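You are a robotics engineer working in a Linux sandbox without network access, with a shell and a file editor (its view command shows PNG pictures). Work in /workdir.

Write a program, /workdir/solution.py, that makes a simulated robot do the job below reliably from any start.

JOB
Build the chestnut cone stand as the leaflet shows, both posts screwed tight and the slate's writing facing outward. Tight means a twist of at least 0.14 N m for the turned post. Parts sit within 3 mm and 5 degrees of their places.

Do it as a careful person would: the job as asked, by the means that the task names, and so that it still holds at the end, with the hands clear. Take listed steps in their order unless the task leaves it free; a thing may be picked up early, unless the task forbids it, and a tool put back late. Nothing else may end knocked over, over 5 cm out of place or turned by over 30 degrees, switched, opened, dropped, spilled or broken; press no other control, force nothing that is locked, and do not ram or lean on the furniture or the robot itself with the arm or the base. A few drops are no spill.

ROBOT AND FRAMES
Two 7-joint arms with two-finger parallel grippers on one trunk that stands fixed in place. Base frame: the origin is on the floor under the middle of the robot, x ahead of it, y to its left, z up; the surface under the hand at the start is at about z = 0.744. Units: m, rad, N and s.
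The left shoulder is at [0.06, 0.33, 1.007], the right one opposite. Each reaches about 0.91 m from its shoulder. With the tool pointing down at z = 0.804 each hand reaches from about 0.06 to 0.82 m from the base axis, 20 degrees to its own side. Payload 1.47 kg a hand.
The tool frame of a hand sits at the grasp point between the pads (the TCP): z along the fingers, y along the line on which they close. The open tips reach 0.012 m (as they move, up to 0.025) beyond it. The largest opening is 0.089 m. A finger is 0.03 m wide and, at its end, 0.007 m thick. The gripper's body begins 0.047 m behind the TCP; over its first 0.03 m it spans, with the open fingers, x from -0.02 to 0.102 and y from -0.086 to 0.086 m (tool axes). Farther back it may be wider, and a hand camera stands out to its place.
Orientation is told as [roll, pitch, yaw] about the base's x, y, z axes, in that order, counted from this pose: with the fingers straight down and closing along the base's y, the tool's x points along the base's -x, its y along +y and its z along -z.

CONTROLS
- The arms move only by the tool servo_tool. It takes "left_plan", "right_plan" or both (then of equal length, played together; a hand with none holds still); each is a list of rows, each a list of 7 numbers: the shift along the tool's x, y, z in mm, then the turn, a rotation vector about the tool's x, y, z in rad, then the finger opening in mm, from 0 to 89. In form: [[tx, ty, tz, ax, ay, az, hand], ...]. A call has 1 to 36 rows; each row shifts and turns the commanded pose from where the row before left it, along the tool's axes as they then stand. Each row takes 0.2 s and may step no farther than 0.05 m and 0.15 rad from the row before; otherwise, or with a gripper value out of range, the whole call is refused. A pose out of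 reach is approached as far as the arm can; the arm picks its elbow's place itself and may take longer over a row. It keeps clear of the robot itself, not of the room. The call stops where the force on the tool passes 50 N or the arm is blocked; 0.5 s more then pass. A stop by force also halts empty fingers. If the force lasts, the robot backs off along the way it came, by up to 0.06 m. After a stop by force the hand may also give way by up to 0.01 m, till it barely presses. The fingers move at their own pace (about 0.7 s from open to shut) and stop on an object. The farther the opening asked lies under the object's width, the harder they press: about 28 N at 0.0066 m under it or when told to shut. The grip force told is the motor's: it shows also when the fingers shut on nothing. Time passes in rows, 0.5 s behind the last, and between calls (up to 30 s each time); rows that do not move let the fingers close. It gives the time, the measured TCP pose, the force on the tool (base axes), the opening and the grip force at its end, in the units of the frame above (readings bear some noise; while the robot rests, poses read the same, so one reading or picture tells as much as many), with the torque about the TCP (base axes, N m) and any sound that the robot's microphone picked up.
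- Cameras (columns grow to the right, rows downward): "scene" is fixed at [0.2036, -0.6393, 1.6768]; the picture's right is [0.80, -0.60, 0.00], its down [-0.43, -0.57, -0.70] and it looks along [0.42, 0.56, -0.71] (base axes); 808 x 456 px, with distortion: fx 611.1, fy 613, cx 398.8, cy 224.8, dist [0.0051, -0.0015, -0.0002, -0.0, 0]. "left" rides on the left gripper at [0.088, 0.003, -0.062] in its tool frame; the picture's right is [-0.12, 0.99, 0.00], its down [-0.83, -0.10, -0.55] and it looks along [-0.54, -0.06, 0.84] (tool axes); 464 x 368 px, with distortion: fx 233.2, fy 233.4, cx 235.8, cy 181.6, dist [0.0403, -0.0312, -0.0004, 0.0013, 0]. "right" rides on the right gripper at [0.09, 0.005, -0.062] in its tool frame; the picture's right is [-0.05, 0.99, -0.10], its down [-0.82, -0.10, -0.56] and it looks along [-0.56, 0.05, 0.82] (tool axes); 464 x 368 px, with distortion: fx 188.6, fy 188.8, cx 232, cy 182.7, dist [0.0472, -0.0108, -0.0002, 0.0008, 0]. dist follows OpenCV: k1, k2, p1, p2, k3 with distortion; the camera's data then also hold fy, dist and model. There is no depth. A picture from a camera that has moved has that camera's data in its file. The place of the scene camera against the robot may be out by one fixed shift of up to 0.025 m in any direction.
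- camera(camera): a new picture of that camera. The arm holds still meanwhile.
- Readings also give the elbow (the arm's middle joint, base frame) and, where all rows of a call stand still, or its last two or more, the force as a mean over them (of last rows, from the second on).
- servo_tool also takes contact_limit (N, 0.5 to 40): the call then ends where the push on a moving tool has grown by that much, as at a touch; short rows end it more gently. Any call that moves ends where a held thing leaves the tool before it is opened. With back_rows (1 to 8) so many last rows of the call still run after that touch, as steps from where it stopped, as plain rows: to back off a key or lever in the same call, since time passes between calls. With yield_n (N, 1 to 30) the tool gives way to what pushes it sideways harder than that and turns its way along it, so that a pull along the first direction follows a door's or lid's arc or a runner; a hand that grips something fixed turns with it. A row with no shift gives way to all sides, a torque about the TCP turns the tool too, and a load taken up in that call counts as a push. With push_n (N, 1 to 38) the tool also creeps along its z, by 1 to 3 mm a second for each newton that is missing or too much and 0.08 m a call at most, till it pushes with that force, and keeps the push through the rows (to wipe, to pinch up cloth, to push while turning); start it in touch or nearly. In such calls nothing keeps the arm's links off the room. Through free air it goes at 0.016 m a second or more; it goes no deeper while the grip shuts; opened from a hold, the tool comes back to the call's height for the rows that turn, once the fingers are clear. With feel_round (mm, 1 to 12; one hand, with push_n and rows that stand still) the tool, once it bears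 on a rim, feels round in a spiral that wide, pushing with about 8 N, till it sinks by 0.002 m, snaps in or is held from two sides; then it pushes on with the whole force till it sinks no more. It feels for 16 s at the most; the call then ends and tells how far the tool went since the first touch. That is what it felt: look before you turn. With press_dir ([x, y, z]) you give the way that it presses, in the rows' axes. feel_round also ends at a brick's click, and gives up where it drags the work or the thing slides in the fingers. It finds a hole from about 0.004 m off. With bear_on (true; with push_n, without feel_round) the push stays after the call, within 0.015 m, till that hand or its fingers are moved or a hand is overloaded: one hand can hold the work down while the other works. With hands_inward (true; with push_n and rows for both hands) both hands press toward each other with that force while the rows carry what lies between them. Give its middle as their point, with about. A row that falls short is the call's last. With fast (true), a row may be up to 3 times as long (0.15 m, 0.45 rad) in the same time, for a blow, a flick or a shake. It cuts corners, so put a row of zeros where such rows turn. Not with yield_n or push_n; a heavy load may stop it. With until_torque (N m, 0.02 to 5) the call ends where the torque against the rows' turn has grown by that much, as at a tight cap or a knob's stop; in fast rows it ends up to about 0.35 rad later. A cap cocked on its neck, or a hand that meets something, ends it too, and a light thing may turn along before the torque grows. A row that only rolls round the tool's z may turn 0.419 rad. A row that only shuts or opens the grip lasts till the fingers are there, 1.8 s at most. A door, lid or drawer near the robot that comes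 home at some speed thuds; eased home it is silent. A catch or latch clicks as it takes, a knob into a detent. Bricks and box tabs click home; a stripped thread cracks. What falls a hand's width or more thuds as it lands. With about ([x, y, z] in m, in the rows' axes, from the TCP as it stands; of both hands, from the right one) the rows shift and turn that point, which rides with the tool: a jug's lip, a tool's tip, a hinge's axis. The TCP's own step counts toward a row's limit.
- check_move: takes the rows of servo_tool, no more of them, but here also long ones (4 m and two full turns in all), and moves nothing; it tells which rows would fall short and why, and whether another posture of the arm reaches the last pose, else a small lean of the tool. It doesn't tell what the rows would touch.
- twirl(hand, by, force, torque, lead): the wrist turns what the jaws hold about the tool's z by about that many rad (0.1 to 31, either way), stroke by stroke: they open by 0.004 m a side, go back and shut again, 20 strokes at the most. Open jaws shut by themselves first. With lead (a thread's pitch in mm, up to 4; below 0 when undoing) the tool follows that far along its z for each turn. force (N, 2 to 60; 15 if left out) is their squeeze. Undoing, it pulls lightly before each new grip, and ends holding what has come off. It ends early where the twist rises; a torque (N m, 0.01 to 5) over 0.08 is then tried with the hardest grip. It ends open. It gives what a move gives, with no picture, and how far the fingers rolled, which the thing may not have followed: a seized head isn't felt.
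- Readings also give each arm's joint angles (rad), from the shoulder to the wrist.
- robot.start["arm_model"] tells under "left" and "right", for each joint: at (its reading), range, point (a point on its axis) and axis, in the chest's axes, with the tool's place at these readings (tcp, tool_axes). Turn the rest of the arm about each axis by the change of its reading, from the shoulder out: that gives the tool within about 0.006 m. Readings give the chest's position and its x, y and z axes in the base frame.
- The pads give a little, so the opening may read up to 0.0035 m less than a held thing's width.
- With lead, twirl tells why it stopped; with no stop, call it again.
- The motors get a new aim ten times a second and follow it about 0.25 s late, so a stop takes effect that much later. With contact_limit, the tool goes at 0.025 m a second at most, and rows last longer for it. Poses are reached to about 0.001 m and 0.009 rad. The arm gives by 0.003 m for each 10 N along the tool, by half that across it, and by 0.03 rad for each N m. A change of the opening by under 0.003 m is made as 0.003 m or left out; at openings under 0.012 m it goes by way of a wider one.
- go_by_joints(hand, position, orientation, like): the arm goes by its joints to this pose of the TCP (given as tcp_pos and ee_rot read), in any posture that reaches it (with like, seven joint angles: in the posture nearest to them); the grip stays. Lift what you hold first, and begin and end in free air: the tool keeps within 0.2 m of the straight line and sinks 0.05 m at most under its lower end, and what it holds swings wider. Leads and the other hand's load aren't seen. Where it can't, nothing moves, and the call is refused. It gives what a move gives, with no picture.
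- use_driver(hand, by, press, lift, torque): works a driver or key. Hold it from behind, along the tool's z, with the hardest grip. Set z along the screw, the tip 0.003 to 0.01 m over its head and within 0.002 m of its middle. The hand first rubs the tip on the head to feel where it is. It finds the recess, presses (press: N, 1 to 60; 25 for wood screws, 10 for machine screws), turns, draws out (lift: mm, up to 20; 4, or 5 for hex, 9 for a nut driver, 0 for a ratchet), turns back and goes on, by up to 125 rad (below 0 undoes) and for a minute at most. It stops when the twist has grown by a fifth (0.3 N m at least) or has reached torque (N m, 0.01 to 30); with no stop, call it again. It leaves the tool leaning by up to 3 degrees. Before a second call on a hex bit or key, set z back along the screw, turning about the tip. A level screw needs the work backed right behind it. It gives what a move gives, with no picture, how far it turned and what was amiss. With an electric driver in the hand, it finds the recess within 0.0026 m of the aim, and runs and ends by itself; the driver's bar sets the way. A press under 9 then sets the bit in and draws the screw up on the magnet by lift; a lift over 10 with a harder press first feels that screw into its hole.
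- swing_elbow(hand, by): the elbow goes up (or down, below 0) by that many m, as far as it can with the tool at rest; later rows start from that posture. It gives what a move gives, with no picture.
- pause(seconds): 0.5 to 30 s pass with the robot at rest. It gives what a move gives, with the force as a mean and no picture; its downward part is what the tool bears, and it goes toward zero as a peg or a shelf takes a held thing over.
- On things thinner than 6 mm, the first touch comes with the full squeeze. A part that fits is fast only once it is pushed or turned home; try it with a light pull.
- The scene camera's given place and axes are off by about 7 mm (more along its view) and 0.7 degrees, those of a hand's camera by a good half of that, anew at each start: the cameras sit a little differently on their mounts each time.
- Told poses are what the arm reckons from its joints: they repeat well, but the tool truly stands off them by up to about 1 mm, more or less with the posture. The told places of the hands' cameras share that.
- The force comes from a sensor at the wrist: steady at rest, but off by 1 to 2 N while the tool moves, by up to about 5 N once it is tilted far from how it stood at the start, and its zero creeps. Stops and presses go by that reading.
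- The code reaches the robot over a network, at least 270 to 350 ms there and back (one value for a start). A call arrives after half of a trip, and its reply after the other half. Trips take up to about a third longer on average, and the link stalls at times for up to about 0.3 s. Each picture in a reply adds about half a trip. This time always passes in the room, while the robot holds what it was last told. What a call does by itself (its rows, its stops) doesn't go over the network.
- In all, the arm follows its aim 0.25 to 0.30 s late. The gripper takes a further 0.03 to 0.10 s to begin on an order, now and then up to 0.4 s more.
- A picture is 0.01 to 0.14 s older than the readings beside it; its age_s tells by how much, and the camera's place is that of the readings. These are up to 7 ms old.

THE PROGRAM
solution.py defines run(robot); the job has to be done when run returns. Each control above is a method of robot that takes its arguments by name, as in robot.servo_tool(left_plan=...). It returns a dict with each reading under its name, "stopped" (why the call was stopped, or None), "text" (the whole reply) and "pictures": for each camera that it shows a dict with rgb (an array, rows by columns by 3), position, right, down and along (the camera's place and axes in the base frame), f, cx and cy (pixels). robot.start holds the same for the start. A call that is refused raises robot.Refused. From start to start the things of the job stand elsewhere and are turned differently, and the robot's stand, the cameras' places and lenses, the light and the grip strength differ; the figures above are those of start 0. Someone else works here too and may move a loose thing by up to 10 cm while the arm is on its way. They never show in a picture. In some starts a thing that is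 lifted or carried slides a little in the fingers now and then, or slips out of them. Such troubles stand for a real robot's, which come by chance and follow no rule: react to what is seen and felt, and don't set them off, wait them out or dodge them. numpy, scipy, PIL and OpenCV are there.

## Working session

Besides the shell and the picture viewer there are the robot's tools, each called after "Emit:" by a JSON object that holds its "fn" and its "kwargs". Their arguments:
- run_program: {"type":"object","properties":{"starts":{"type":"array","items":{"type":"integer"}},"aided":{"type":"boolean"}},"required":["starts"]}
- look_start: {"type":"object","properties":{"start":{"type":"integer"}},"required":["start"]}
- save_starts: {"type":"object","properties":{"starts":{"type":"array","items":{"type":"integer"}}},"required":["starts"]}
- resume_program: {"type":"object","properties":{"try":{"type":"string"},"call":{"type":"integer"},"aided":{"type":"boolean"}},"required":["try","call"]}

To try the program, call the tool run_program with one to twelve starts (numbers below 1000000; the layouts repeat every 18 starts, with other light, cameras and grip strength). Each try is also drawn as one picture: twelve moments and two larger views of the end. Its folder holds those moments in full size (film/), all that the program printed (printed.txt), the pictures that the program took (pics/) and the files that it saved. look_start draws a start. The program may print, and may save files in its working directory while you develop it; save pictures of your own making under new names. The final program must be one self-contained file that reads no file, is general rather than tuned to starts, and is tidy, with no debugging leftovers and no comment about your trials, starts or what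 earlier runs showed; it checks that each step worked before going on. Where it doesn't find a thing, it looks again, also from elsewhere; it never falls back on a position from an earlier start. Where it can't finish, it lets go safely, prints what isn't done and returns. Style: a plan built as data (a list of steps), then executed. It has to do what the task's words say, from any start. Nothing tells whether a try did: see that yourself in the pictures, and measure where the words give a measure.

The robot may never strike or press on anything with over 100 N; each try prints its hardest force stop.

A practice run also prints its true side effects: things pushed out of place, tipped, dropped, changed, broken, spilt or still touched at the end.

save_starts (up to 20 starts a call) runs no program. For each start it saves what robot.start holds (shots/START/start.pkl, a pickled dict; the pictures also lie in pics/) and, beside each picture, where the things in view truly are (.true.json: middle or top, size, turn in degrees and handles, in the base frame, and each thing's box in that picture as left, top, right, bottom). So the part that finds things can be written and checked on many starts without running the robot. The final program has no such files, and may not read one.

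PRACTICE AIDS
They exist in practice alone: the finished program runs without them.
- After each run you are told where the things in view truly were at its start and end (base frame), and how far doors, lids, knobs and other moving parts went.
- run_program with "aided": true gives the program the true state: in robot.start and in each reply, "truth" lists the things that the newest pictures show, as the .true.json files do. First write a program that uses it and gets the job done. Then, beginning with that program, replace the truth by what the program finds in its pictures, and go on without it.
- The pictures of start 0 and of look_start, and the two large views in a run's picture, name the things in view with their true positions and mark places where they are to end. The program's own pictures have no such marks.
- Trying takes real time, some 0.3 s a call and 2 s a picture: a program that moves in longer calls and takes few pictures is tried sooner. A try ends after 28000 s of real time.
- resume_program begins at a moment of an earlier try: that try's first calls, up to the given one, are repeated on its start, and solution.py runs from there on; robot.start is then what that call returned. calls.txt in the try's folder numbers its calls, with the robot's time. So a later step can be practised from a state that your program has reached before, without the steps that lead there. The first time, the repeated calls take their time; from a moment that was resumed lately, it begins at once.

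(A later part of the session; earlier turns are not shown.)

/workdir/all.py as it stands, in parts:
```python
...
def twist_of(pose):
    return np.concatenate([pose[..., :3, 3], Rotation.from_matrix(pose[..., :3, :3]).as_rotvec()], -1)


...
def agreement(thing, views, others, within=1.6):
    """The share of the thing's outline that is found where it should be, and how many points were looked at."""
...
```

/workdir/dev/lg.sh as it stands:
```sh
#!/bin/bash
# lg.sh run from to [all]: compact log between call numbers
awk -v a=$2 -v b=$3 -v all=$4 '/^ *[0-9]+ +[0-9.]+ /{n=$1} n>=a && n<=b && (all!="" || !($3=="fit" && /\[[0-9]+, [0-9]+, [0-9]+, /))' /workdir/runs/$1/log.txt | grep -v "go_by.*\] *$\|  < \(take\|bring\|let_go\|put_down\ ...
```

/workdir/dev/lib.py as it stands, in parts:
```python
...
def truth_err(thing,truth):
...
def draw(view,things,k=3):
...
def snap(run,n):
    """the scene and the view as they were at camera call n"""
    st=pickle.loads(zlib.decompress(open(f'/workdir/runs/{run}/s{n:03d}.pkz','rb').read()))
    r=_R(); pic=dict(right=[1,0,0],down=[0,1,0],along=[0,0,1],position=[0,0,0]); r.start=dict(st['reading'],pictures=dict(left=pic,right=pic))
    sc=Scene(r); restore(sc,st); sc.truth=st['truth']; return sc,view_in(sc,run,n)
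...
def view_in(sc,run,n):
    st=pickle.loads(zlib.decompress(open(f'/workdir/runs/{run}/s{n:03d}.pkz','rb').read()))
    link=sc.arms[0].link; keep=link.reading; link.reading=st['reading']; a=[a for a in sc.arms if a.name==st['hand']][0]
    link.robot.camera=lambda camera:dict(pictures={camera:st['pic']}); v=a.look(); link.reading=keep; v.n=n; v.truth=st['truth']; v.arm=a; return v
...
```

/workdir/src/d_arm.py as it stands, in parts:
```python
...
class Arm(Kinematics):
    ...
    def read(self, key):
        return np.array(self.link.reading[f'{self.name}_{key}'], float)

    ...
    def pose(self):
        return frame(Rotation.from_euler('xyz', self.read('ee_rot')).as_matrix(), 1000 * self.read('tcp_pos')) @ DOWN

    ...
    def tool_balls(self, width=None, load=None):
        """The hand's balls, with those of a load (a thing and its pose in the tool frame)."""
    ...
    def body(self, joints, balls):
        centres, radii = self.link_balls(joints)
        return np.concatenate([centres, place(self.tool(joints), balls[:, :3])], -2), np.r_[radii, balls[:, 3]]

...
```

View /workdir/runs/017_start0/film.png

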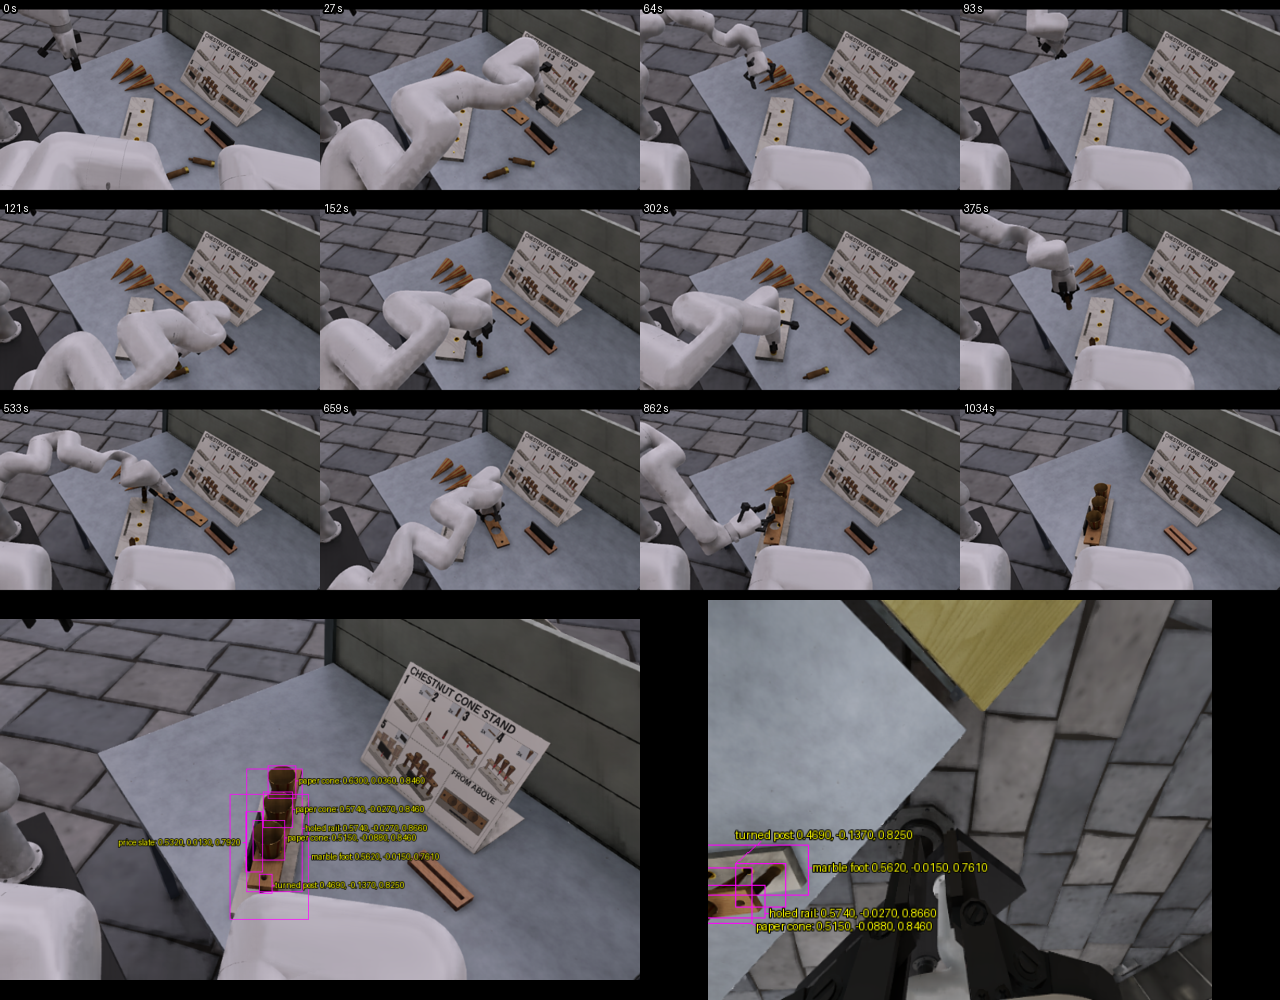

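```bash
cd /workdir && for s in 0 1 2 3 4 7; do echo == $s; grep -h "STEP\|END" runs/017_start$s/log.txt | awk '{printf "%s:%s ", $1, $4}'; echo; done
```

```text
== 0
0:0 40:2 89:3 134:4 154:4 186:4 236:5 271:6 300:7 331:8 363:9 367:cpu 
== 1
0:0 42:2 45:2 127:3 166:4 199:4 266:4 329:4 409:cpu 
== 2
0:0 41:1 45:1 75:2 123:3 173:4 231:5 263:6 293:7 323:8 351:9 355:cpu 
== 3
0:0 42:2 92:3 140:4 179:5 210:6 241:7 257:7 298:8 315:8 348:8 367:8 391:cpu 
== 4
0:0 43:1 56:2 108:3 181:4 226:4 276:5 304:6 333:7 361:8 394:9 397:cpu 
== 7
0:0 37:2 86:3 134:4 187:4 228:4 252:4 280:cpu 
```

```bash
cd /workdir && bash dev/lg.sh 017_start0 331 367; echo; bash dev/lg.sh 017_start2 323 355;  echo; bash dev/lg.sh 017_start4 361 397
```

```text
 331 fit cone@[517.5 -86.4 867.6] rpy[-0.7 -1.4 -133.4] [330, 331] share 0.81/60 moved [2.5 1.1 -0.2] 1.5° err [-0.04 0.44 0.59]
 331 SEATED cone True err [-2.02 -0.49 0.79]
 331 STEP 8 stand the slate in the slot, its writing outward
 340 fit slate holder@[829.3 -302.3 753.3] rpy[0. 0. 87.6] [340] share 0.95/38 moved [0.2 -0.2 0. ] 0.0° err [0.32 -0.26 0.29]
 340 > writing_on
 340 < writing_on 0.03746815
 341 r 1 -> [755.7 -350. 909.6] w50.9 g0.0 F[-0.5 -1. -1.2] 
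 344 fit slate holder@[828.8 -301.7 753.3] rpy[0. 0. 87.4] [344] share 0.95/36 moved [-0.5 0.5 0. ] 0.2° err [-0.22 0.27 0.29]
 345 r 1 -> [804.6 -300.5 865.8] w50.9 g0.1 F[-1.3 -0.4 -1.4] 
 346 r 14c5 -> [815.4 -301.2 811.9] w50.9 g0.0 F[-1.1 -0.9 -1.2] 
 346 short of [-0.5 -0.1 -0. ]
 347 r 1 -> [815.6 -301.2 812.7] w7.2 g27.8 F[-0.4 -0.9 0.2] 
 348 r 8 -> [802.6 -301.2 870.7] w7.2 g28.0 F[-1.3 -0.5 -2.9] 
 349 r 36 -> [854.5 -272.8 995.8] w7.2 g27.8 F[-1.8 0. -4.9] 
 350 r 36 -> [688.3 49.4 1192.5] w7.2 g27.7 F[-0.6 -0.4 -4.7] 
 351 r 36 -> [569.7 94.4 1017.3] w7.2 g27.9 F[-0.6 -0.7 -3. ] 
 352 r 16 -> [515.5 27.7 868.1] w7.2 g28.3 F[-1.7 -0.6 -2.6] 
 354 l 1 -> [462.5 170.4 966.4] w88.9 g0.0 F[-0.1 0.4 0.2] 
 356 fit slate@[520.4 23.3 837.4] rpy[12.1 0.1 -133.3] [355, 356] share 0.90/76 moved [0.1 -0.1 -0.2] 0.1° err [0.43 0.26 -0.59]
 356 < check_hold hold [-0. 0.16 63.12 0. -3.14 0. ] err [0.43 0.26 -0.59]
 356 fit foot@[561.5 -14. 770.1] rpy[0. 0. -133.5] [355, 356] share 0.77/115 moved [0.2 1.6 0. ] 0.1° err [-0.55 0.96 0.7 ]
 357 r 2 -> [515.4 29.5 867.4] w7.2 g28.1 F[-1.4 -0.1 -2.7] 
 358 r 11c3.0 -> [521.7 22.7 827.1] w7.2 g27.9 F[-2.1 -0.7 -2. ] @11 TOUCH
 358 short of [-0.9 -0.3 3. ]
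 358 > right_slate
 359 r 1 -> [521.8 22.8 827.4] w12.9 g0.1 F[-1.5 -0.4 -1.3] 
 360 r 13 -> [525.5 20.3 844.6] w12.9 g0.0 F[-1.5 0.1 -2.1] 
 361 r 12 -> [513.5 32.7 896.8] w12.9 g0.0 F[-1.5 -0.2 -2.3] 
 361 < right_slate 
 361 > check_seated
 363 fit slate@[531.5 13.5 789.7] rpy[-0.3 0.1 -133.2] [362, 363] share 0.90/59 moved [0.5 -1.6 0.7] 0.5° err [-0.46 0.54 -2.31]
 363 SEATED slate True err [-1. 2.1 -2.99]
 363 STEP 9 take the hands clear
 367 END cpu 56

 323 fit cone@[470. 122.7 855.5] rpy[-1.6 1.7 -9.7] [322, 323] share 0.71/80 moved [1.8 0.6 0.1] 2.3° err [-0.75 -0.75 -0.42]
 323 SEATED cone True err [-1.8 -0.88 -0.53]
 323 STEP 8 stand the slate in the slot, its writing outward
 329 fit slate holder@[745.9 -347.8 741.2] rpy[0. 0. -66.] [329] share 0.92/37 moved [0.7 -0.1 0. ] 0.3° err [-1.09 -0.84 0.2 ]
 329 > writing_on
 329 < writing_on 0.02181764
 330 r 1 -> [684.6 -357.7 917.1] w30.0 g0.0 F[-0.4 -0.9 0. ] 
 333 fit slate holder@[745.5 -348.8 741.2] rpy[0. 0. -65.7] [333] share 0.96/51 moved [-0.4 -0.9 0. ] 0.4° err [-1.5 -1.78 0.2 ]
 334 r 2 -> [745.1 -349.2 856.4] w30.0 g0.1 F[-0.4 -0.5 -0.5] 
 335 r 14c5 -> [745.5 -349.3 802.1] w30.0 g0.1 F[-0.1 -0.2 -0.4] 
 335 short of [-0. -0.5 1.1]
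 336 r 1 -> [745.5 -349.2 801.6] w7.2 g27.9 F[0.4 0. -0.6] 
 337 r 8 -> [745.1 -349.3 861.1] w7.2 g28.2 F[-0.2 -0.4 -2.3] 
 338 r 36 -> [632. -61. 859.3] w7.2 g27.8 F[-0.1 -0.7 -2.1] 
 339 r 16 -> [536.4 24.2 854.8] w7.2 g27.8 F[-0.3 -0.5 -2. ] 
 342 l 1 -> [582.5 178.3 854.4] w88.8 g0.1 F[0.8 -2.5 -1.3] 
 344 fit slate@[537. 34.8 815.9] rpy[14.9 1. -9.3] [343, 344] share 0.73/39 moved [-0.5 -0.6 3.3] 0.9° err [-1.03 1.77 -8.05]
 344 < check_hold hold [-1.64 -0.15 71.16 -3.14 0. -0.03] err [-1.03 1.77 -8.05]
 345 r 2 -> [537.4 25.1 854.1] w7.2 g28.2 F[-0.2 -0.5 -1.8] 
 346 r 9c3.0 -> [539. 34. 819.7] w7.2 g27.9 F[-0.3 -0.4 -1.9] 
 346 short of [-0.3 -0.2 0.7]
 346 > right_slate
 347 r 1 -> [539.2 34.2 819.8] w12.8 g0.4 F[0.1 0.7 0.4] 
 348 r 13 -> [540.6 42.8 832.5] w12.8 g0.0 F[-0.2 -0.5 -0.4] 
 349 r 12 -> [536.1 26. 885.5] w12.8 g0.0 F[-0.3 -0.5 -0.7] 
 349 < right_slate 
 349 > check_seated
 351 fit slate@[541.2 51.3 778.1] rpy[-0.3 -0. -9.8] [350, 351] share 0.88/23 moved [-0.8 0.7 1.3] 0.5° err [-0.76 -0.72 -1.85]
 351 SEATED slate True err [0.02 -1.44 -3.17]
 351 STEP 9 take the hands clear
 355 END cpu 48

 361 fit foot@[536.1 49.7 754.4] rpy[0. 0. 162.6] [360, 361] share 0.54/48 moved [1.4 0.8 0. ] 0.1° err [1.07 0.72 -0.13]
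 361 fit cone@[457.7 59.4 843.4] rpy[-0.2 -0. 162.6] [360, 361] share 0.81/67 moved [-1.8 0.6 0.9] 0.2° err [0.68 1.42 0.49]
 361 SEATED cone True err [2.48 0.76 -0.38]
 361 STEP 8 stand the slate in the slot, its writing outward
 370 fit slate holder@[716.6 142.5 739.3] rpy[0. 0. 166.3] [370] share 0.92/36 moved [-0.8 -0.1 0. ] 0.0° err [0.62 0.49 0.29]
 370 > writing_on
 370 < writing_on 0.04175523
 375 l 1 -> [364.5 612.9 1139.6] w29.5 g0.0 F[0.6 -0.5 -0.4] 
 378 fit slate holder@[716.4 142.5 739.3] rpy[0. 0. 166.3] [378] share 0.96/51 moved [-0.3 -0. 0. ] 0.0° err [0.36 0.45 0.29]
 379 l 1 -> [716.4 142.4 848.6] w29.5 g0.1 F[-0.1 -0.3 0.1] 
 380 l 14c5 -> [716.2 142.4 794. ] w29.5 g0.1 F[0.3 -0.6 0.1] 
 380 short of [-0.2 -0.1 0.8]
 381 l 1 -> [716.3 142.5 794.2] w6.8 g27.8 F[0.3 -0.1 0.2] 
 382 l 8 -> [716.4 142.1 854.1] w6.8 g28.3 F[0. -0.6 -1.2] 
 383 l 27 -> [554.4 108.8 846.5] w6.8 g28.1 F[-0.5 -1.4 -0.8] 
 387 fit slate@[552.9 101.6 817.9] rpy[14.9 0.2 162.8] [386, 387] share 0.78/48 moved [0.5 0.1 0.9] 0.1° err [0.9 -0.36 -1.08]
 387 < check_hold hold [0.53 -0.05 57.88 -0. -3.14 -0. ] err [0.9 -0.36 -1.08]
 388 l 2 -> [553.2 108.5 844.6] w6.8 g28.0 F[-0.5 -1.1 -0.5] 
 389 l 11c3.0 -> [550.6 98.9 804.5] w6.8 g28.2 F[0.1 -0.4 -0.7] 
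 389 short of [-0.1 0.5 1.5]
 389 > right_slate
 390 l 1 -> [550.5 98.4 804.9] w12.8 g0.0 F[-0.3 -1.4 0.3] 
 391 l 14 -> [549.3 94.7 825.2] w12.8 g0.0 F[-0.6 -1.5 0.7] 
 392 l 12 -> [555.9 114.4 875.9] w12.8 g0.1 F[-0.5 -1.5 0.5] 
 392 < right_slate 
 392 > check_seated
 394 fit slate@[547. 85.8 773.3] rpy[-0.3 0.1 162.8] [393, 394] share 0.92/37 moved [-0.2 0.3 1.8] 0.3° err [1.03 0.82 -0.67]
 394 SEATED slate True err [1.21 0.53 -2.5 ]
 394 STEP 9 take the hands clear
 397 END cpu 66
```

```bash
cd /workdir && bash dev/lg.sh 017_start1 160 200; echo; bash dev/lg.sh 017_start4 200 228; bash dev/lg.sh 017_start4 255 276
```

```text
 161 > screw_down
 162 twirl l {'by': 25.0, 'force': 15.0, 'lead': 1.0, 'torque': 0.2} -> [601.5 68.2 820.9] w31.9 g0.1 F[-0.5 -0.4 -0.5] fingers rolled: 19.897
 163 twirl l {'by': 25.0, 'force': 15.0, 'lead': 1.0, 'torque': 0.2} -> [601.8 68. 820.6] w31.9 g0.1 F[-0.6 -0.2 0. ] the twist at the wrist rose to the torque asked for 
 164 l 1 -> [601.8 68. 820.6] w49.9 g0.1 F[-0.4 -0.2 -0.1] 
 165 l 4 -> [602.1 68.2 896.4] w49.9 g0.0 F[-0.5 -0.1 -0.2] 
 165 > check_seated
 166 fit post@[601.4 68.8 799.2] rpy[-1. 0.5 -26.9] [166] share 0.88/47 moved [0.3 0.2 -0.8] 1.2° err [-0.54 0.79 -1.39]
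 166 SEATED post True err [-0.81 0.55 -0.64]
 166 STEP 4 lay the rail on the posts
 171 l 1 -> [744.3 90. 830.7] w70.1 g0.0 F[-0.5 -0.4 0.1] 
 172 fit rail@[749. 64.2 737.2] rpy[0. 0. 99.8] [172] share 0.93/90 moved [0.4 -1.6 0. ] 0.0° err [1.03 -1.76 0.16]
 173 l 2 -> [745.7 83.4 811.1] w70.1 g0.1 F[-0.6 -0.5 0.3] 
 174 l 14c5 -> [748.4 68.5 759.5] w70.1 g0.1 F[-0.6 -0.3 -0.1] 
 174 short of [0.2 -0.3 0.8]
 175 l 1 -> [748.4 68.6 759.8] w53.6 g25.3 F[-0.7 -0.6 0.1] 
 176 l 8 -> [748.6 68.4 819. ] w53.6 g25.0 F[-0.8 -0.3 -1.4] 
 177 l 36 -> [603.7 86. 966.1] w53.6 g25.3 F[-1. -0.3 -1.3] 
 178 l 26 -> [486.2 127. 906. ] w53.6 g25.3 F[-0.5 0.1 -0.9] 
 184 fit rail@[481.3 128.7 882.6] rpy[-0.1 -0. -26.9] [183, 184] share 0.50/143 moved [-0.2 -0.9 -2.6] 0.3° err [-1.67 -0.26 -0.41]
 184 < check_hold hold [3.89 0.9 28.88 3.11 0.01 -0.43] err [-1.67 -0.26 -0.41]
 185 l 2 -> [485.4 127.7 905.9] w53.6 g25.3 F[-0.7 -0.3 -0.9] 
 186 l 13c3.0 -> [485.7 127.6 873.9] w53.6 g24.3 F[-2.2 -0.2 -1.2] @10 TOUCH
 186 short of [-0.4 0. 20.3]
 188 fit rail@[481.8 128.7 850.3] rpy[0.2 -1.3 -26.7] [187, 188] share 0.51/140 moved [-0.4 0.4 -0.2] 0.6° err [-1.17 -0.28 -0.67]
 188 < check_hold hold [4.32 0.64 29.04 -3.1 -0.01 0.47] err [-1.17 -0.28 -0.67]
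 189 l 3 -> [485.9 127.6 880.1] w53.6 g24.6 F[-3.2 1. -2.6] 
 190 l 10c3.0 -> [486.1 127.6 873.4] w53.6 g24.8 F[-1.3 0.1 -1.1] @5 TOUCH
 190 short of [0.1 0.2 19.6]
 192 fit rail@[481.8 128.8 850.4] rpy[-0. -1. -26.7] [191, 192] share 0.57/141 moved [-0. -0.1 -1.5] 0.8° err [-1.21 -0.2 -0.57]
 192 < check_hold hold [4.24 0.71 28.52 -3.1 -0.01 0.49] err [-1.21 -0.2 -0.57]
 193 l 3 -> [487.2 126.8 880.3] w53.6 g24.7 F[-0.5 -0.2 -1.2] 
 194 l 10c3.0 -> [486.6 126.7 874.7] w53.6 g24.9 F[-0.5 0.1 -0.9] @4 TOUCH
 194 short of [0.1 -0.6 21.5]
 196 fit rail@[482. 128.2 851. ] rpy[0.4 -0.2 -26.8] [195, 196] share 0.51/140 moved [0. 0. -0.8] 0.2° err [-0.98 -0.77 -0.98]
 196 < check_hold hold [4.24 0.71 28.52 -3.1 -0.01 0.49] err [-1.01 -0.81 -0.2 ]
 197 l 3 -> [486.6 127.1 881.4] w53.6 g25.2 F[-0.3 0.1 -1.1] 
 198 l 10c3.0 -> [486.3 126.6 873.8] w53.6 g25.1 F[-0.8 0.4 -1. ] @5 TOUCH
 198 short of [-0.3 -0.5 20.6]
 199 l 4 -> [487.1 127.9 905.4] w53.6 g25.2 F[-0.5 -0.2 -1.2] 
 199 ! SETBACK in lower the rail does not go down into its place
 199 STEP 4 lay the rail on the posts
 199 > free_hands

 200 r 1 -> [719.4 -101. 862.6] w70.7 g0.0 F[0.2 0.3 -0.1] 
 202 fit rail@[802.8 -151.6 737.4] rpy[0. 0. 70.3] [202] share 0.97/87 moved [0.6 0.2 0. ] 0.1° err [0.8 0.45 0.39]
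 203 r 2 -> [792.9 -179.9 810.2] w70.7 g0.1 F[0. -0.2 -0.3] 
 204 r 14c5 -> [800.4 -158.5 759.7] w70.7 g0.0 F[-0.2 0. 0. ] 
 204 short of [0.1 -0.1 0.2]
 205 r 1 -> [800.2 -158.5 759.5] w54.7 g28.1 F[-0.5 0.2 0.1] 
 206 r 8 -> [800.5 -159. 820.8] w54.7 g27.8 F[0.1 0.3 -1.4] 
 207 r 36 -> [540.2 24.5 981.8] w54.7 g27.7 F[-0.2 0. -1. ] 
 208 r 5 -> [538.8 34.2 909. ] w54.7 g28.2 F[-0.2 -0.2 -0.7] 
 211 fit rail@[531.1 36.3 885.8] rpy[0.2 0.3 162.6] [210, 211] share 0.89/132 moved [-0.4 0.3 -0.9] 0.3° err [-0.87 0.27 -0.25]
 211 < check_hold hold [4.5 -0.16 29.42 0. -2.72 0. ] err [-0.87 0.27 -0.25]
 212 r 2 -> [538.5 34. 908.8] w54.7 g28.4 F[-0.2 -0.2 -1.3] 
 213 r 13c3.0 -> [537.5 34.1 875.8] w54.7 g27.7 F[-0.6 -0.1 -1. ] @10 TOUCH
 213 short of [-1. 0.3 19.6]
 215 fit rail@[529.9 36.7 853.1] rpy[0. -0.3 162.5] [214, 215] share 0.88/139 moved [0.1 0.1 0.2] 0.2° err [-1.06 0.72 -0.93]
 215 < check_hold hold [4.43 -0.26 29.2 0.01 -2.72 -0. ] err [-1.06 0.72 -0.93]
 216 r 3 -> [539.7 34.1 883.4] w54.7 g27.7 F[-0.3 -0.2 -1.1] 
 217 r 9c3.0 -> [538.5 33.7 878.2] w54.7 g27.9 F[-1.4 0.6 -0.9] @4 TOUCH
 217 short of [0.1 -0.1 22.3]
 219 fit rail@[531.5 36.5 856.2] rpy[-0.5 -0. 162.9] [218, 219] share 0.84/137 moved [0.3 0.1 0.8] 0.3° err [-1.49 0.54 -0.84]
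 219 < check_hold hold [4.36 -0.51 28.4 0.01 -2.72 -0. ] err [-1.49 0.54 -0.84]
 220 r 3 -> [537.9 34.1 885.1] w54.7 g28.3 F[-0.2 0. -1.3] 
 221 r 10c3.0 -> [537.4 34.2 875.7] w54.7 g27.6 F[-2.5 0.8 -2.5] @5 TOUCH
 221 short of [-0.1 0.4 20.5]
 223 fit rail@[530. 36.8 853. ] rpy[0.3 1.1 162.7] [222, 223] share 0.87/137 moved [-0.4 0. -0.7] 0.8° err [-0.97 0.79 -0.04]
 223 < check_hold hold [4.32 -0.42 29.13 0.01 -2.71 -0. ] err [-0.97 0.79 -0.04]
 224 r 3 -> [537.4 34.3 882.4] w54.7 g28.0 F[-4.6 0.9 -3.1] 
 225 r 9c3.0 -> [537.9 34.1 880.3] w54.7 g27.9 F[-3.1 0.9 -2.4] @3 TOUCH
 225 short of [-0.7 0.5 24.5]
 226 r 4 -> [534.8 35.3 906. ] w54.7 g28.0 F[-7.4 1.9 -4.1] 
 226 ! SETBACK in lower the rail does not go down into its place
 226 STEP 4 lay the rail on the posts
 226 > free_hands
 228 r 36 -> [761.3 -113.4 940.1] w54.7 g27.6 F[-0.2 0.5 -0.6] 
 256 fit rail@[804.3 -156.1 737.4] rpy[-0.3 -0.1 69.8] [256] share 0.92/90 moved [-0.1 -0.6 0. ] 0.2° err [0.34 -0.14 0.42]
 257 r 1 -> [793.4 -184.3 810.7] w70.7 g0.0 F[-0.2 -0.1 0. ] 
 258 r 14c5 -> [801.5 -163.2 761.3] w70.7 g0.1 F[-0.4 0.1 0.1] 
 258 short of [-0.1 -0.1 1.6]
 259 r 1 -> [801.6 -163.5 760.4] w54.7 g27.9 F[-0.3 0.1 0. ] 
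 260 r 8 -> [802.1 -162.6 820.1] w54.7 g28.4 F[-0.4 0. -1.2] 
 261 r 36 -> [541.2 26.8 966.7] w54.7 g27.7 F[-0.2 -0.2 -1.2] 
 262 r 4 -> [539.6 33.8 908.9] w54.7 g27.8 F[-0.2 0. -0.9] 
 266 fit rail@[532.2 36.4 884.1] rpy[0.4 0.2 162.6] [265, 266] share 0.89/120 moved [0.2 0.5 0.6] 0.5° err [0.21 0.37 -0.9 ]
 266 < check_hold hold [-5.15 0.47 30.63 -3.06 -0. -0.65] err [0.21 0.37 -0.9 ]
 267 r 2 -> [538.7 33.7 908.5] w54.7 g28.4 F[0.1 -0.1 -1. ] 
 268 r 13c3.0 -> [538. 33.5 873.9] w54.7 g27.9 F[-0.4 -0.1 -1.3] @11 TOUCH
 268 short of [-0.4 0.5 16.4]
 270 fit rail@[531.1 36.6 850.5] rpy[-0.1 2.5 162.9] [269, 270] share 0.86/120 moved [-0.5 0.4 -0.8] 0.6° err [0.06 0.62 -1.49]
 270 < check_hold hold [-5.16 0.77 29.53 -3.05 -0. -0.72] err [0.06 0.62 -1.49]
 271 r 3 -> [539.6 32.8 881.9] w54.7 g28.1 F[-0.3 -0.2 -1.3] 
 272 r 9c3.0 -> [539.7 33.1 864.6] w54.7 g28.1 F[-0.4 -0.3 0.2] @9 TOUCH
 272 short of [0.6 0.4 8.4]
 272 > let_go
 273 r 1 -> [539.7 33. 864.6] w68.8 g0.0 F[-0.1 -0.2 -0.2] 
 274 r 6 -> [562.3 25.7 913.5] w68.8 g0.0 F[-0.3 -0.1 -0.2] 
 274 > check_seated
 276 fit rail@[531.9 36.4 840.7] rpy[0.4 0.1 162.9] [275, 276] share 0.88/169 moved [0.6 0.3 -0. ] 0.4° err [0.89 0.43 -1.34]
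 276 SEATED rail True err [0.3 0.17 -1.33]
 276 STEP 5 set in the first cone
```

```bash
cd /workdir && cat > dev/mv.py <<'E'
"""mv.py run n1 n2 ... : montage of overlay pictures"""
import sys,cv2,numpy as np
ims=[]; run=None
for a in sys.argv[1:]:
    if '_' in a: run=a; continue
    ims.append(cv2.resize(cv2.imread(f'/workdir/runs/{run}/v{int(a):03d}.jpg'),None,fx=.7,fy=.7,interpolation=cv2.INTER_AREA))
cols=2 if len(ims)<=4 else 3
while len(ims)%cols: ims.append(0*ims[0])
cv2.imwrite('/tmp/m.jpg',np.vstack([np.hstack(ims[i:i+cols]) for i in range(0,len(ims),cols)]))
E
python3 dev/mv.py 017_start4 222 223 017_start1 195 196; awk '$1>=211 && $1<=232' runs/017_start4/log.txt | grep servo | cut -c1-200
```

```text
 212  637.7    servo r 2 -> [538.5  34.  908.8] w54.7 g28.4 F[-0.2 -0.2 -1.3] T[ 0.05 -0.04 -0.01] 
 213  640.6    servo r 13{'contact_limit': 3.0} -> [537.5  34.1 875.8] w54.7 g27.7 F[-0.6 -0.1 -1. ] T[ 0.02 -0.02  0.01] stopped in row 10 (right hand): the force on the tool changed by as much as wa
 216  643.8    servo r 3 -> [539.7  34.1 883.4] w54.7 g27.7 F[-0.3 -0.2 -1.1] T[ 0.03 -0.04 -0.01] 
 217  645.5    servo r 9{'contact_limit': 3.0} -> [538.5  33.7 878.2] w54.7 g27.9 F[-1.4  0.6 -0.9] T[ 0.05  0.02 -0.03] stopped in row 4 (right hand): the force on the tool changed by as much as was 
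 220  648.6    servo r 3 -> [537.9  34.1 885.1] w54.7 g28.3 F[-0.2  0.  -1.3] T[ 0.03 -0.03  0.  ] 
 221  650.5    servo r 10{'contact_limit': 3.0} -> [537.4  34.2 875.7] w54.7 g27.6 F[-2.5  0.8 -2.5] T[-0.02 -0.12  0.  ] stopped in row 5 (right hand): the force on the tool changed by as much as was
 224  653.6    servo r 3 -> [537.4  34.3 882.4] w54.7 g28.0 F[-4.6  0.9 -3.1] T[ 0.02 -0.16 -0.01] 
 225  655.1    servo r 9{'contact_limit': 3.0} -> [537.9  34.1 880.3] w54.7 g27.9 F[-3.1  0.9 -2.4] T[ 0.01 -0.08  0.  ] stopped in row 3 (right hand): the force on the tool changed by as much as was 
 226  656.8    servo r 4 -> [534.8  35.3 906. ] w54.7 g28.0 F[-7.4  1.9 -4.1] T[0.04 0.01 0.03] 
 228  668.1    servo r 36 -> [ 761.3 -113.4  940.1] w54.7 g27.6 F[-0.2  0.5 -0.6] T[-0.09 -0.04 -0.02] 
 229  671.2    servo r 11 -> [ 800.  -162.1  822.1] w54.7 g27.9 F[-0.1  0.1 -0.9] T[-0.01 -0.03 -0.01] 
```

View /tmp/m.jpg

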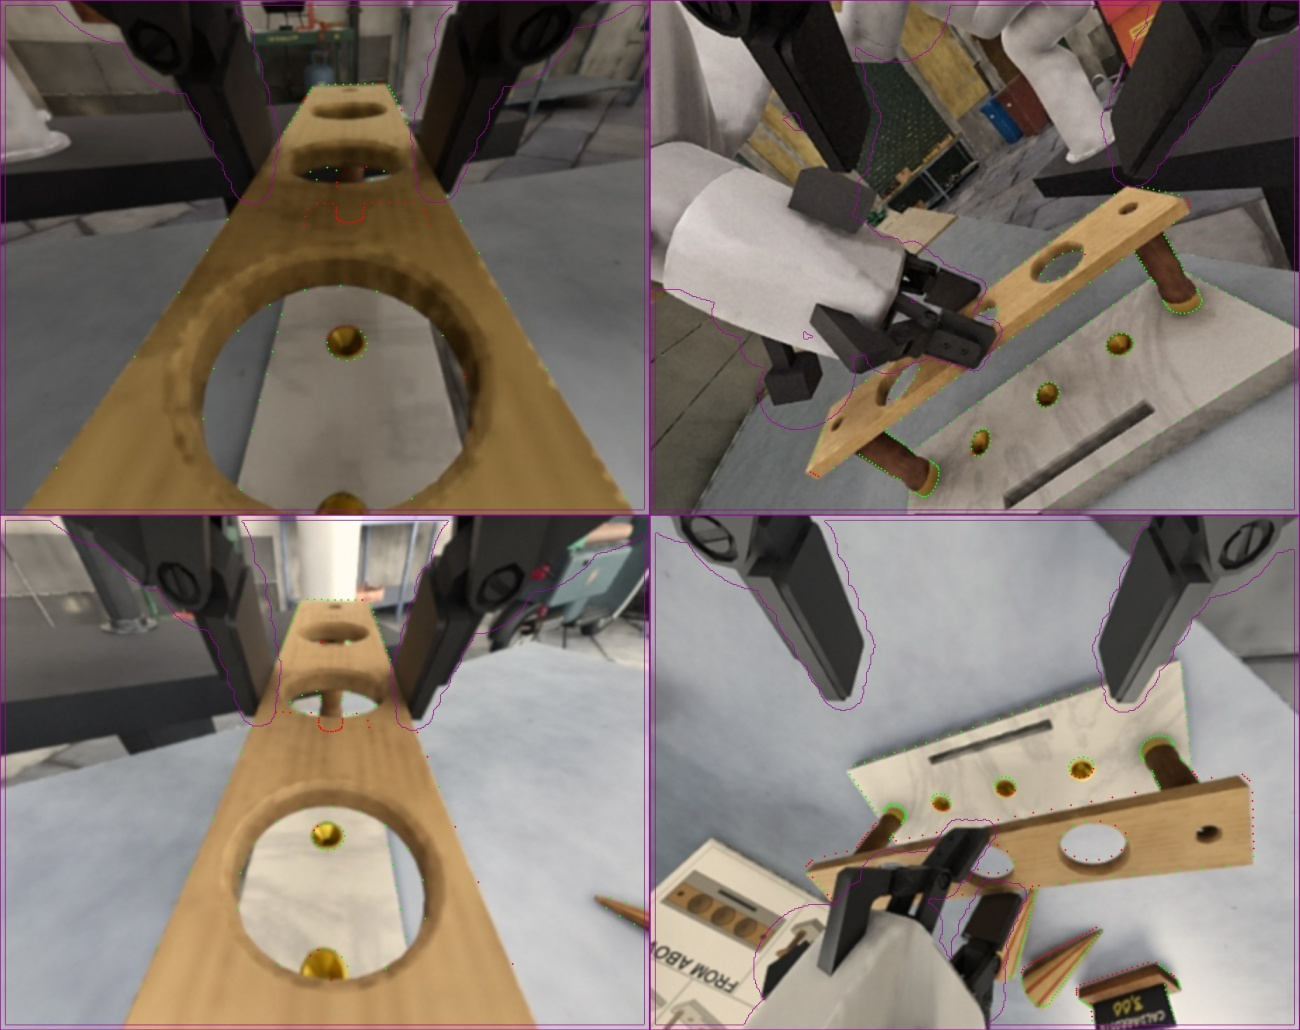

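```bash
cd /workdir/dev && cat > t11.py <<'E'
from lib import *
for run,ns in (('017_start4',(210,211,215,219,223,266,270)),('017_start1',(184,188,192,196))):
    for n in ns:
        sc,v=snap(run,n); a,b=sc.arms
        ca,ra=a.body(a.joints,a.tool_balls()); cb,rb=b.body(b.joints,b.tool_balls())
        D=cdist(ca,cb)-ra[:,None]-rb; i,j=np.unravel_index(D.argmin(),D.shape)
        print(run,n,v.arm.name,'gap %.0f'%D.min(),i,j,len(ra),len(rb),'F',a.read('wrist_force'),b.read('wrist_force'),a.pose[:3,3],b.pose[:3,3])
        for t in sc.truth:
            if t['name'] in('holed rail','turned post','marble foot'): print('     ',t['name'],np.array(t['centre'])*1000,t['yaw'],{k:t[k] for k in t if k not in('name','centre','yaw','box','size')} if n in (215,) else '')
E
python3 t11.py | cut -c1-250
```

```text
017_start4 210 right gap 58 24 66 85 115 F [-0.9 -2.2  1.5] [-0.2 -0.3 -1.3] [481.5 142.3 967.9] [538.5  33.8 908.8]
      marble foot [535.  49. 747.] 163.0 
      holed rail [532.  36. 886.] 163.0 
      turned post [399.  76. 804.] 132.0 
      turned post [662.  -5. 804.] 104.0 
017_start4 211 left gap 58 24 66 85 115 F [-0.9 -2.2  1.5] [-0.2 -0.3 -1.3] [481.5 142.3 967.9] [538.5  33.8 908.8]
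      marble foot [535.  49. 747.] 163.0 
      holed rail [532.  36. 886.] 163.0 
      turned post [399.  76. 804.] 132.0 
      turned post [662.  -5. 804.] 104.0 
017_start4 215 left gap 60 9 80 85 115 F [-1.2 -2.3  0.9] [-0.6 -0.1 -1. ] [481.5 142.  968.1] [537.5  34.1 875.8]
      marble foot [535.  49. 747.] 163.0 {'tilt': 0, 'foot_top_z': [0.731, 0.762]}
      holed rail [531.  36. 854.] 163.0 {'tilt': 0, 'foot_top_z': [0.848, 0.86]}
      turned post [399.  76. 804.] 132.0 {'tilt': 0, 'foot_top_z': [0.755, 0.853]}
      turned post [662.  -5. 804.] 104.0 {'tilt': 0, 'foot_top_z': [0.755, 0.853]}
017_start4 219 left gap 61 9 80 85 115 F [-1.1 -2.4  0.9] [-1.4  0.6 -0.9] [481.5 142.1 968.1] [538.5  33.7 878.2]
      marble foot [535.  49. 747.] 163.0 
      holed rail [533.  36. 857.] 163.0 
      turned post [399.  76. 804.] 132.0 
      turned post [662.  -5. 804.] 104.0 
017_start4 223 left gap 58 9 80 85 115 F [-1.1 -2.4  0.9] [-2.5  0.8 -2.5] [481.5 142.1 968.1] [537.4  34.2 875.7]
      marble foot [535.  49. 747.] 163.0 
      holed rail [531.  36. 853.] 163.0 
      turned post [399.  76. 804.] 132.0 
      turned post [662.  -5. 804.] 104.0 
017_start4 266 left gap 46 42 38 85 115 F [-0.8 -2.2  0.9] [-0.2  0.1 -1.1] [576.7 139.7 971.9] [539.4  33.5 908.5]
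      marble foot [535.  49. 747.] 163.0 
      holed rail [532.  36. 885.] 163.0 
      turned post [400.  76. 804.] 132.0 
      turned post [662.  -5. 804.] 104.0 
017_start4 270 left gap 55 42 41 85 115 F [-1.  -2.4  0.8] [-0.4 -0.1 -1.3] [576.8 140.1 971.6] [538.   33.5 873.9]
      marble foot [535.  49. 747.] 163.0 
      holed rail [531.  36. 852.] 163.0 
      turned post [400.  76. 804.] 132.0 
      turned post [662.  -5. 804.] 104.0 
017_start1 184 right gap 72 89 57 115 85 F [-0.5  0.  -1. ] [ 1.8 -0.4  0.5] [485.4 127.7 905.9] [365.   37.4 899. ]
      marble foot [476. 116. 746.] -27.0 
      holed rail [483. 129. 883.] 153.0 
      turned post [363. 189. 802.] 63.0 
      turned post [602.  68. 802.] -178.0 
017_start1 188 right gap 79 33 24 115 85 F [-2.2 -0.2 -1.2] [ 1.8 -0.5  0.4] [485.7 127.6 873.9] [364.8  37.3 898.9]
      marble foot [476. 116. 746.] -27.0 
      holed rail [483. 129. 851.] 153.0 
      turned post [363. 189. 802.] 63.0 
      turned post [602.  68. 802.] -178.0 
017_start1 192 right gap 79 33 24 115 85 F [-1.3  0.1 -1.1] [ 1.8 -0.5  0.3] [486.1 127.6 873.4] [364.8  37.4 898.9]
      marble foot [476. 116. 746.] -27.0 
      holed rail [483. 129. 851.] 153.0 
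      turned post [363. 189. 802.] 63.0 
      turned post [602.  68. 802.] -178.0 
017_start1 196 right gap 79 33 24 115 85 F [-0.5  0.1 -0.9] [ 1.7 -0.5  0.3] [486.6 126.7 874.7] [364.8  37.4 898.9]
      marble foot [476. 116. 746.] -27.0 
      holed rail [483. 129. 852.] 153.0 
      turned post [363. 189. 802.] 63.0 
      turned post [602.  68. 802.] -178.0 
```

```bash
cd /workdir && grep -m1 -A10 "scale" runs/017_start1/log.txt | cut -c1-150; bash dev/lg.sh 017_start1 0 66 | grep -v "^ [a-z]" | head -60; python3 dev/mv.py 017_start1 $(ls runs/017_start1/v0[1-4]*.jpg | sed 's/.*v0*\([0-9]*\).jpg/\1/' | tail -11 | head -5) 45
```

```text
  42   88.9 scale 0.924 table 731.6
          foot@[476.6 116.8 753.8] rpy[  0.    0.  -27.2] err [ 0.62 -0.21  0.4 ]
          rail@[748.6  65.8 737.2] rpy[ 0.   0.  99.8] err [ 0.6  -0.16  0.16]
          slate holder@[618.4 491.6 739. ] rpy[0.  0.  1.7] err [-0.55 -0.42  0.01]
          slate@[618.4 491.6 764.9] rpy[0.  0.  1.7]* err [-0.55 -0.42  0.87]
          cone@[ 736.8 -272.2  748.7] rpy[ -0.   80.2 104.7] err [ 1.44 -0.77  0.58]
          cone@[656.6 301.6 748.7] rpy[-0.  80.2 24.2] err [-0.98 -0.83  0.58]
          cone@[651.4 389.8 748.7] rpy[-0.  80.2 10.1] err [-1.56 -1.43  0.58]
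          post@[ 485.3 -176.5  743. ] rpy[-180.    89.4   42.7] err [ 0.32 -0.43 -0.06]
          post@[540.2 -67.7 743. ] rpy[ 180.    89.4 -126.6] err [ 1.07  0.44 -0.06]
  42   88.9 STEP 2 screw in the first post
 0 STEP 0 find the parts
 42 scale 0.924 table 731.6
 42 STEP 2 screw in the first post
 43 l 1 -> [545.2 251.9 905.3] w44.3 g0.1 F[-0.3 -0.4 0.2] 
 45 fit post@[546.7 -69.9 743. ] rpy[180. 89.4 -128.4] [45] share 0.06/66 moved [6.5 -2.2 0. ] 1.8° err [-59.44 -53.77 -0.06]
 45 ! SETBACK in take the post is not where it was
 45 STEP 2 screw in the first post
 45 > free_hands
 47 > Scene.relearn
 49 l 1 -> [424. 281.6 1060.3] w88.7 g0.0 F[-0.1 -0.3 0.3] 
 59 < Scene.relearn scale 0.924 table 731.6
 59 > fetch_nearer
 60 r 1 -> [707.7 -281.7 1050.9] w30.7 g0.0 F[0.4 0.4 -0.4] 
 63 fit post@[607.2 -14. 743. ] rpy[-180. 89.4 -137.7] [63] share 0.93/66 moved [1.1 1.7 0. ] 0.2° err [1.23 1.88 -0.06]
 64 r 2 -> [566.7 -67.1 799.2] w30.7 g0.1 F[0.8 -0.2 0.4] 
 65 r 14c5 -> [592.6 -33.9 764.7] w30.7 g0.2 F[1.1 -0.3 0.2] 
 65 short of [-0.1 -0.5 0.3]
 66 r 1 -> [592.5 -33.9 764.4] w20.1 g25.4 F[1. -0.4 0.2] 
```

```bash
cd /workdir/dev && cat > t12.py <<'E'
from lib import *
run='017_start1'
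sc,v=snap(run,196); v0=view_in(sc,run,195)
for a in sc.arms: print(a.name,twist_of(a.camera.correction)*[1,1,1,57.3,57.3,57.3])
rail=sc.arms[0].held; rail.pose=sc.arms[0].pose@sc.arms[0].hold
for t in sc.things: print(t.name,truth_err(t,sc.truth),agreement(t,[v],sc.things),norm(t.centre-v.eye).round())
cv2.imwrite('/tmp/m.jpg',draw(v,sc.things,3)[::-1,::-1])
E
python3 t12.py
```

```text
left [ 3.61  1.68 -0.44 -0.03 -0.1  -0.26]
right [ 1.49  4.94  2.81 -0.06 -0.38 -0.18]
foot [-0.39  0.29  0.4   0.24] (np.float64(0.7666666666666667), 88) 297.0
rail [-1.01 -0.81 -0.2   0.13] (np.float64(0.2631578947368421), 74) 228.0
slate holder [-0.55 -0.42  0.01 -0.26] (np.float64(0.43902439024390244), 39) 593.0
slate [-0.55 -0.42  0.87 -0.26] (np.float64(0.6666666666666666), 13) 581.0
cone [ 1.44 -0.77  0.58 -0.28] (0.0, 0) 569.0
cone [-0.98 -0.83  0.58  0.23] (np.float64(0.8787878787878788), 31) 484.0
cone [-1.56 -1.43  0.58  0.11] (np.float64(0.5538461538461539), 63) 533.0
post [ -0.56   0.35  -0.64 178.  ] (np.float64(0.6571428571428571), 33) 335.0
post [ -0.74  -0.03  -0.64 -63.  ] (np.float64(0.8378378378378378), 35) 255.0
```

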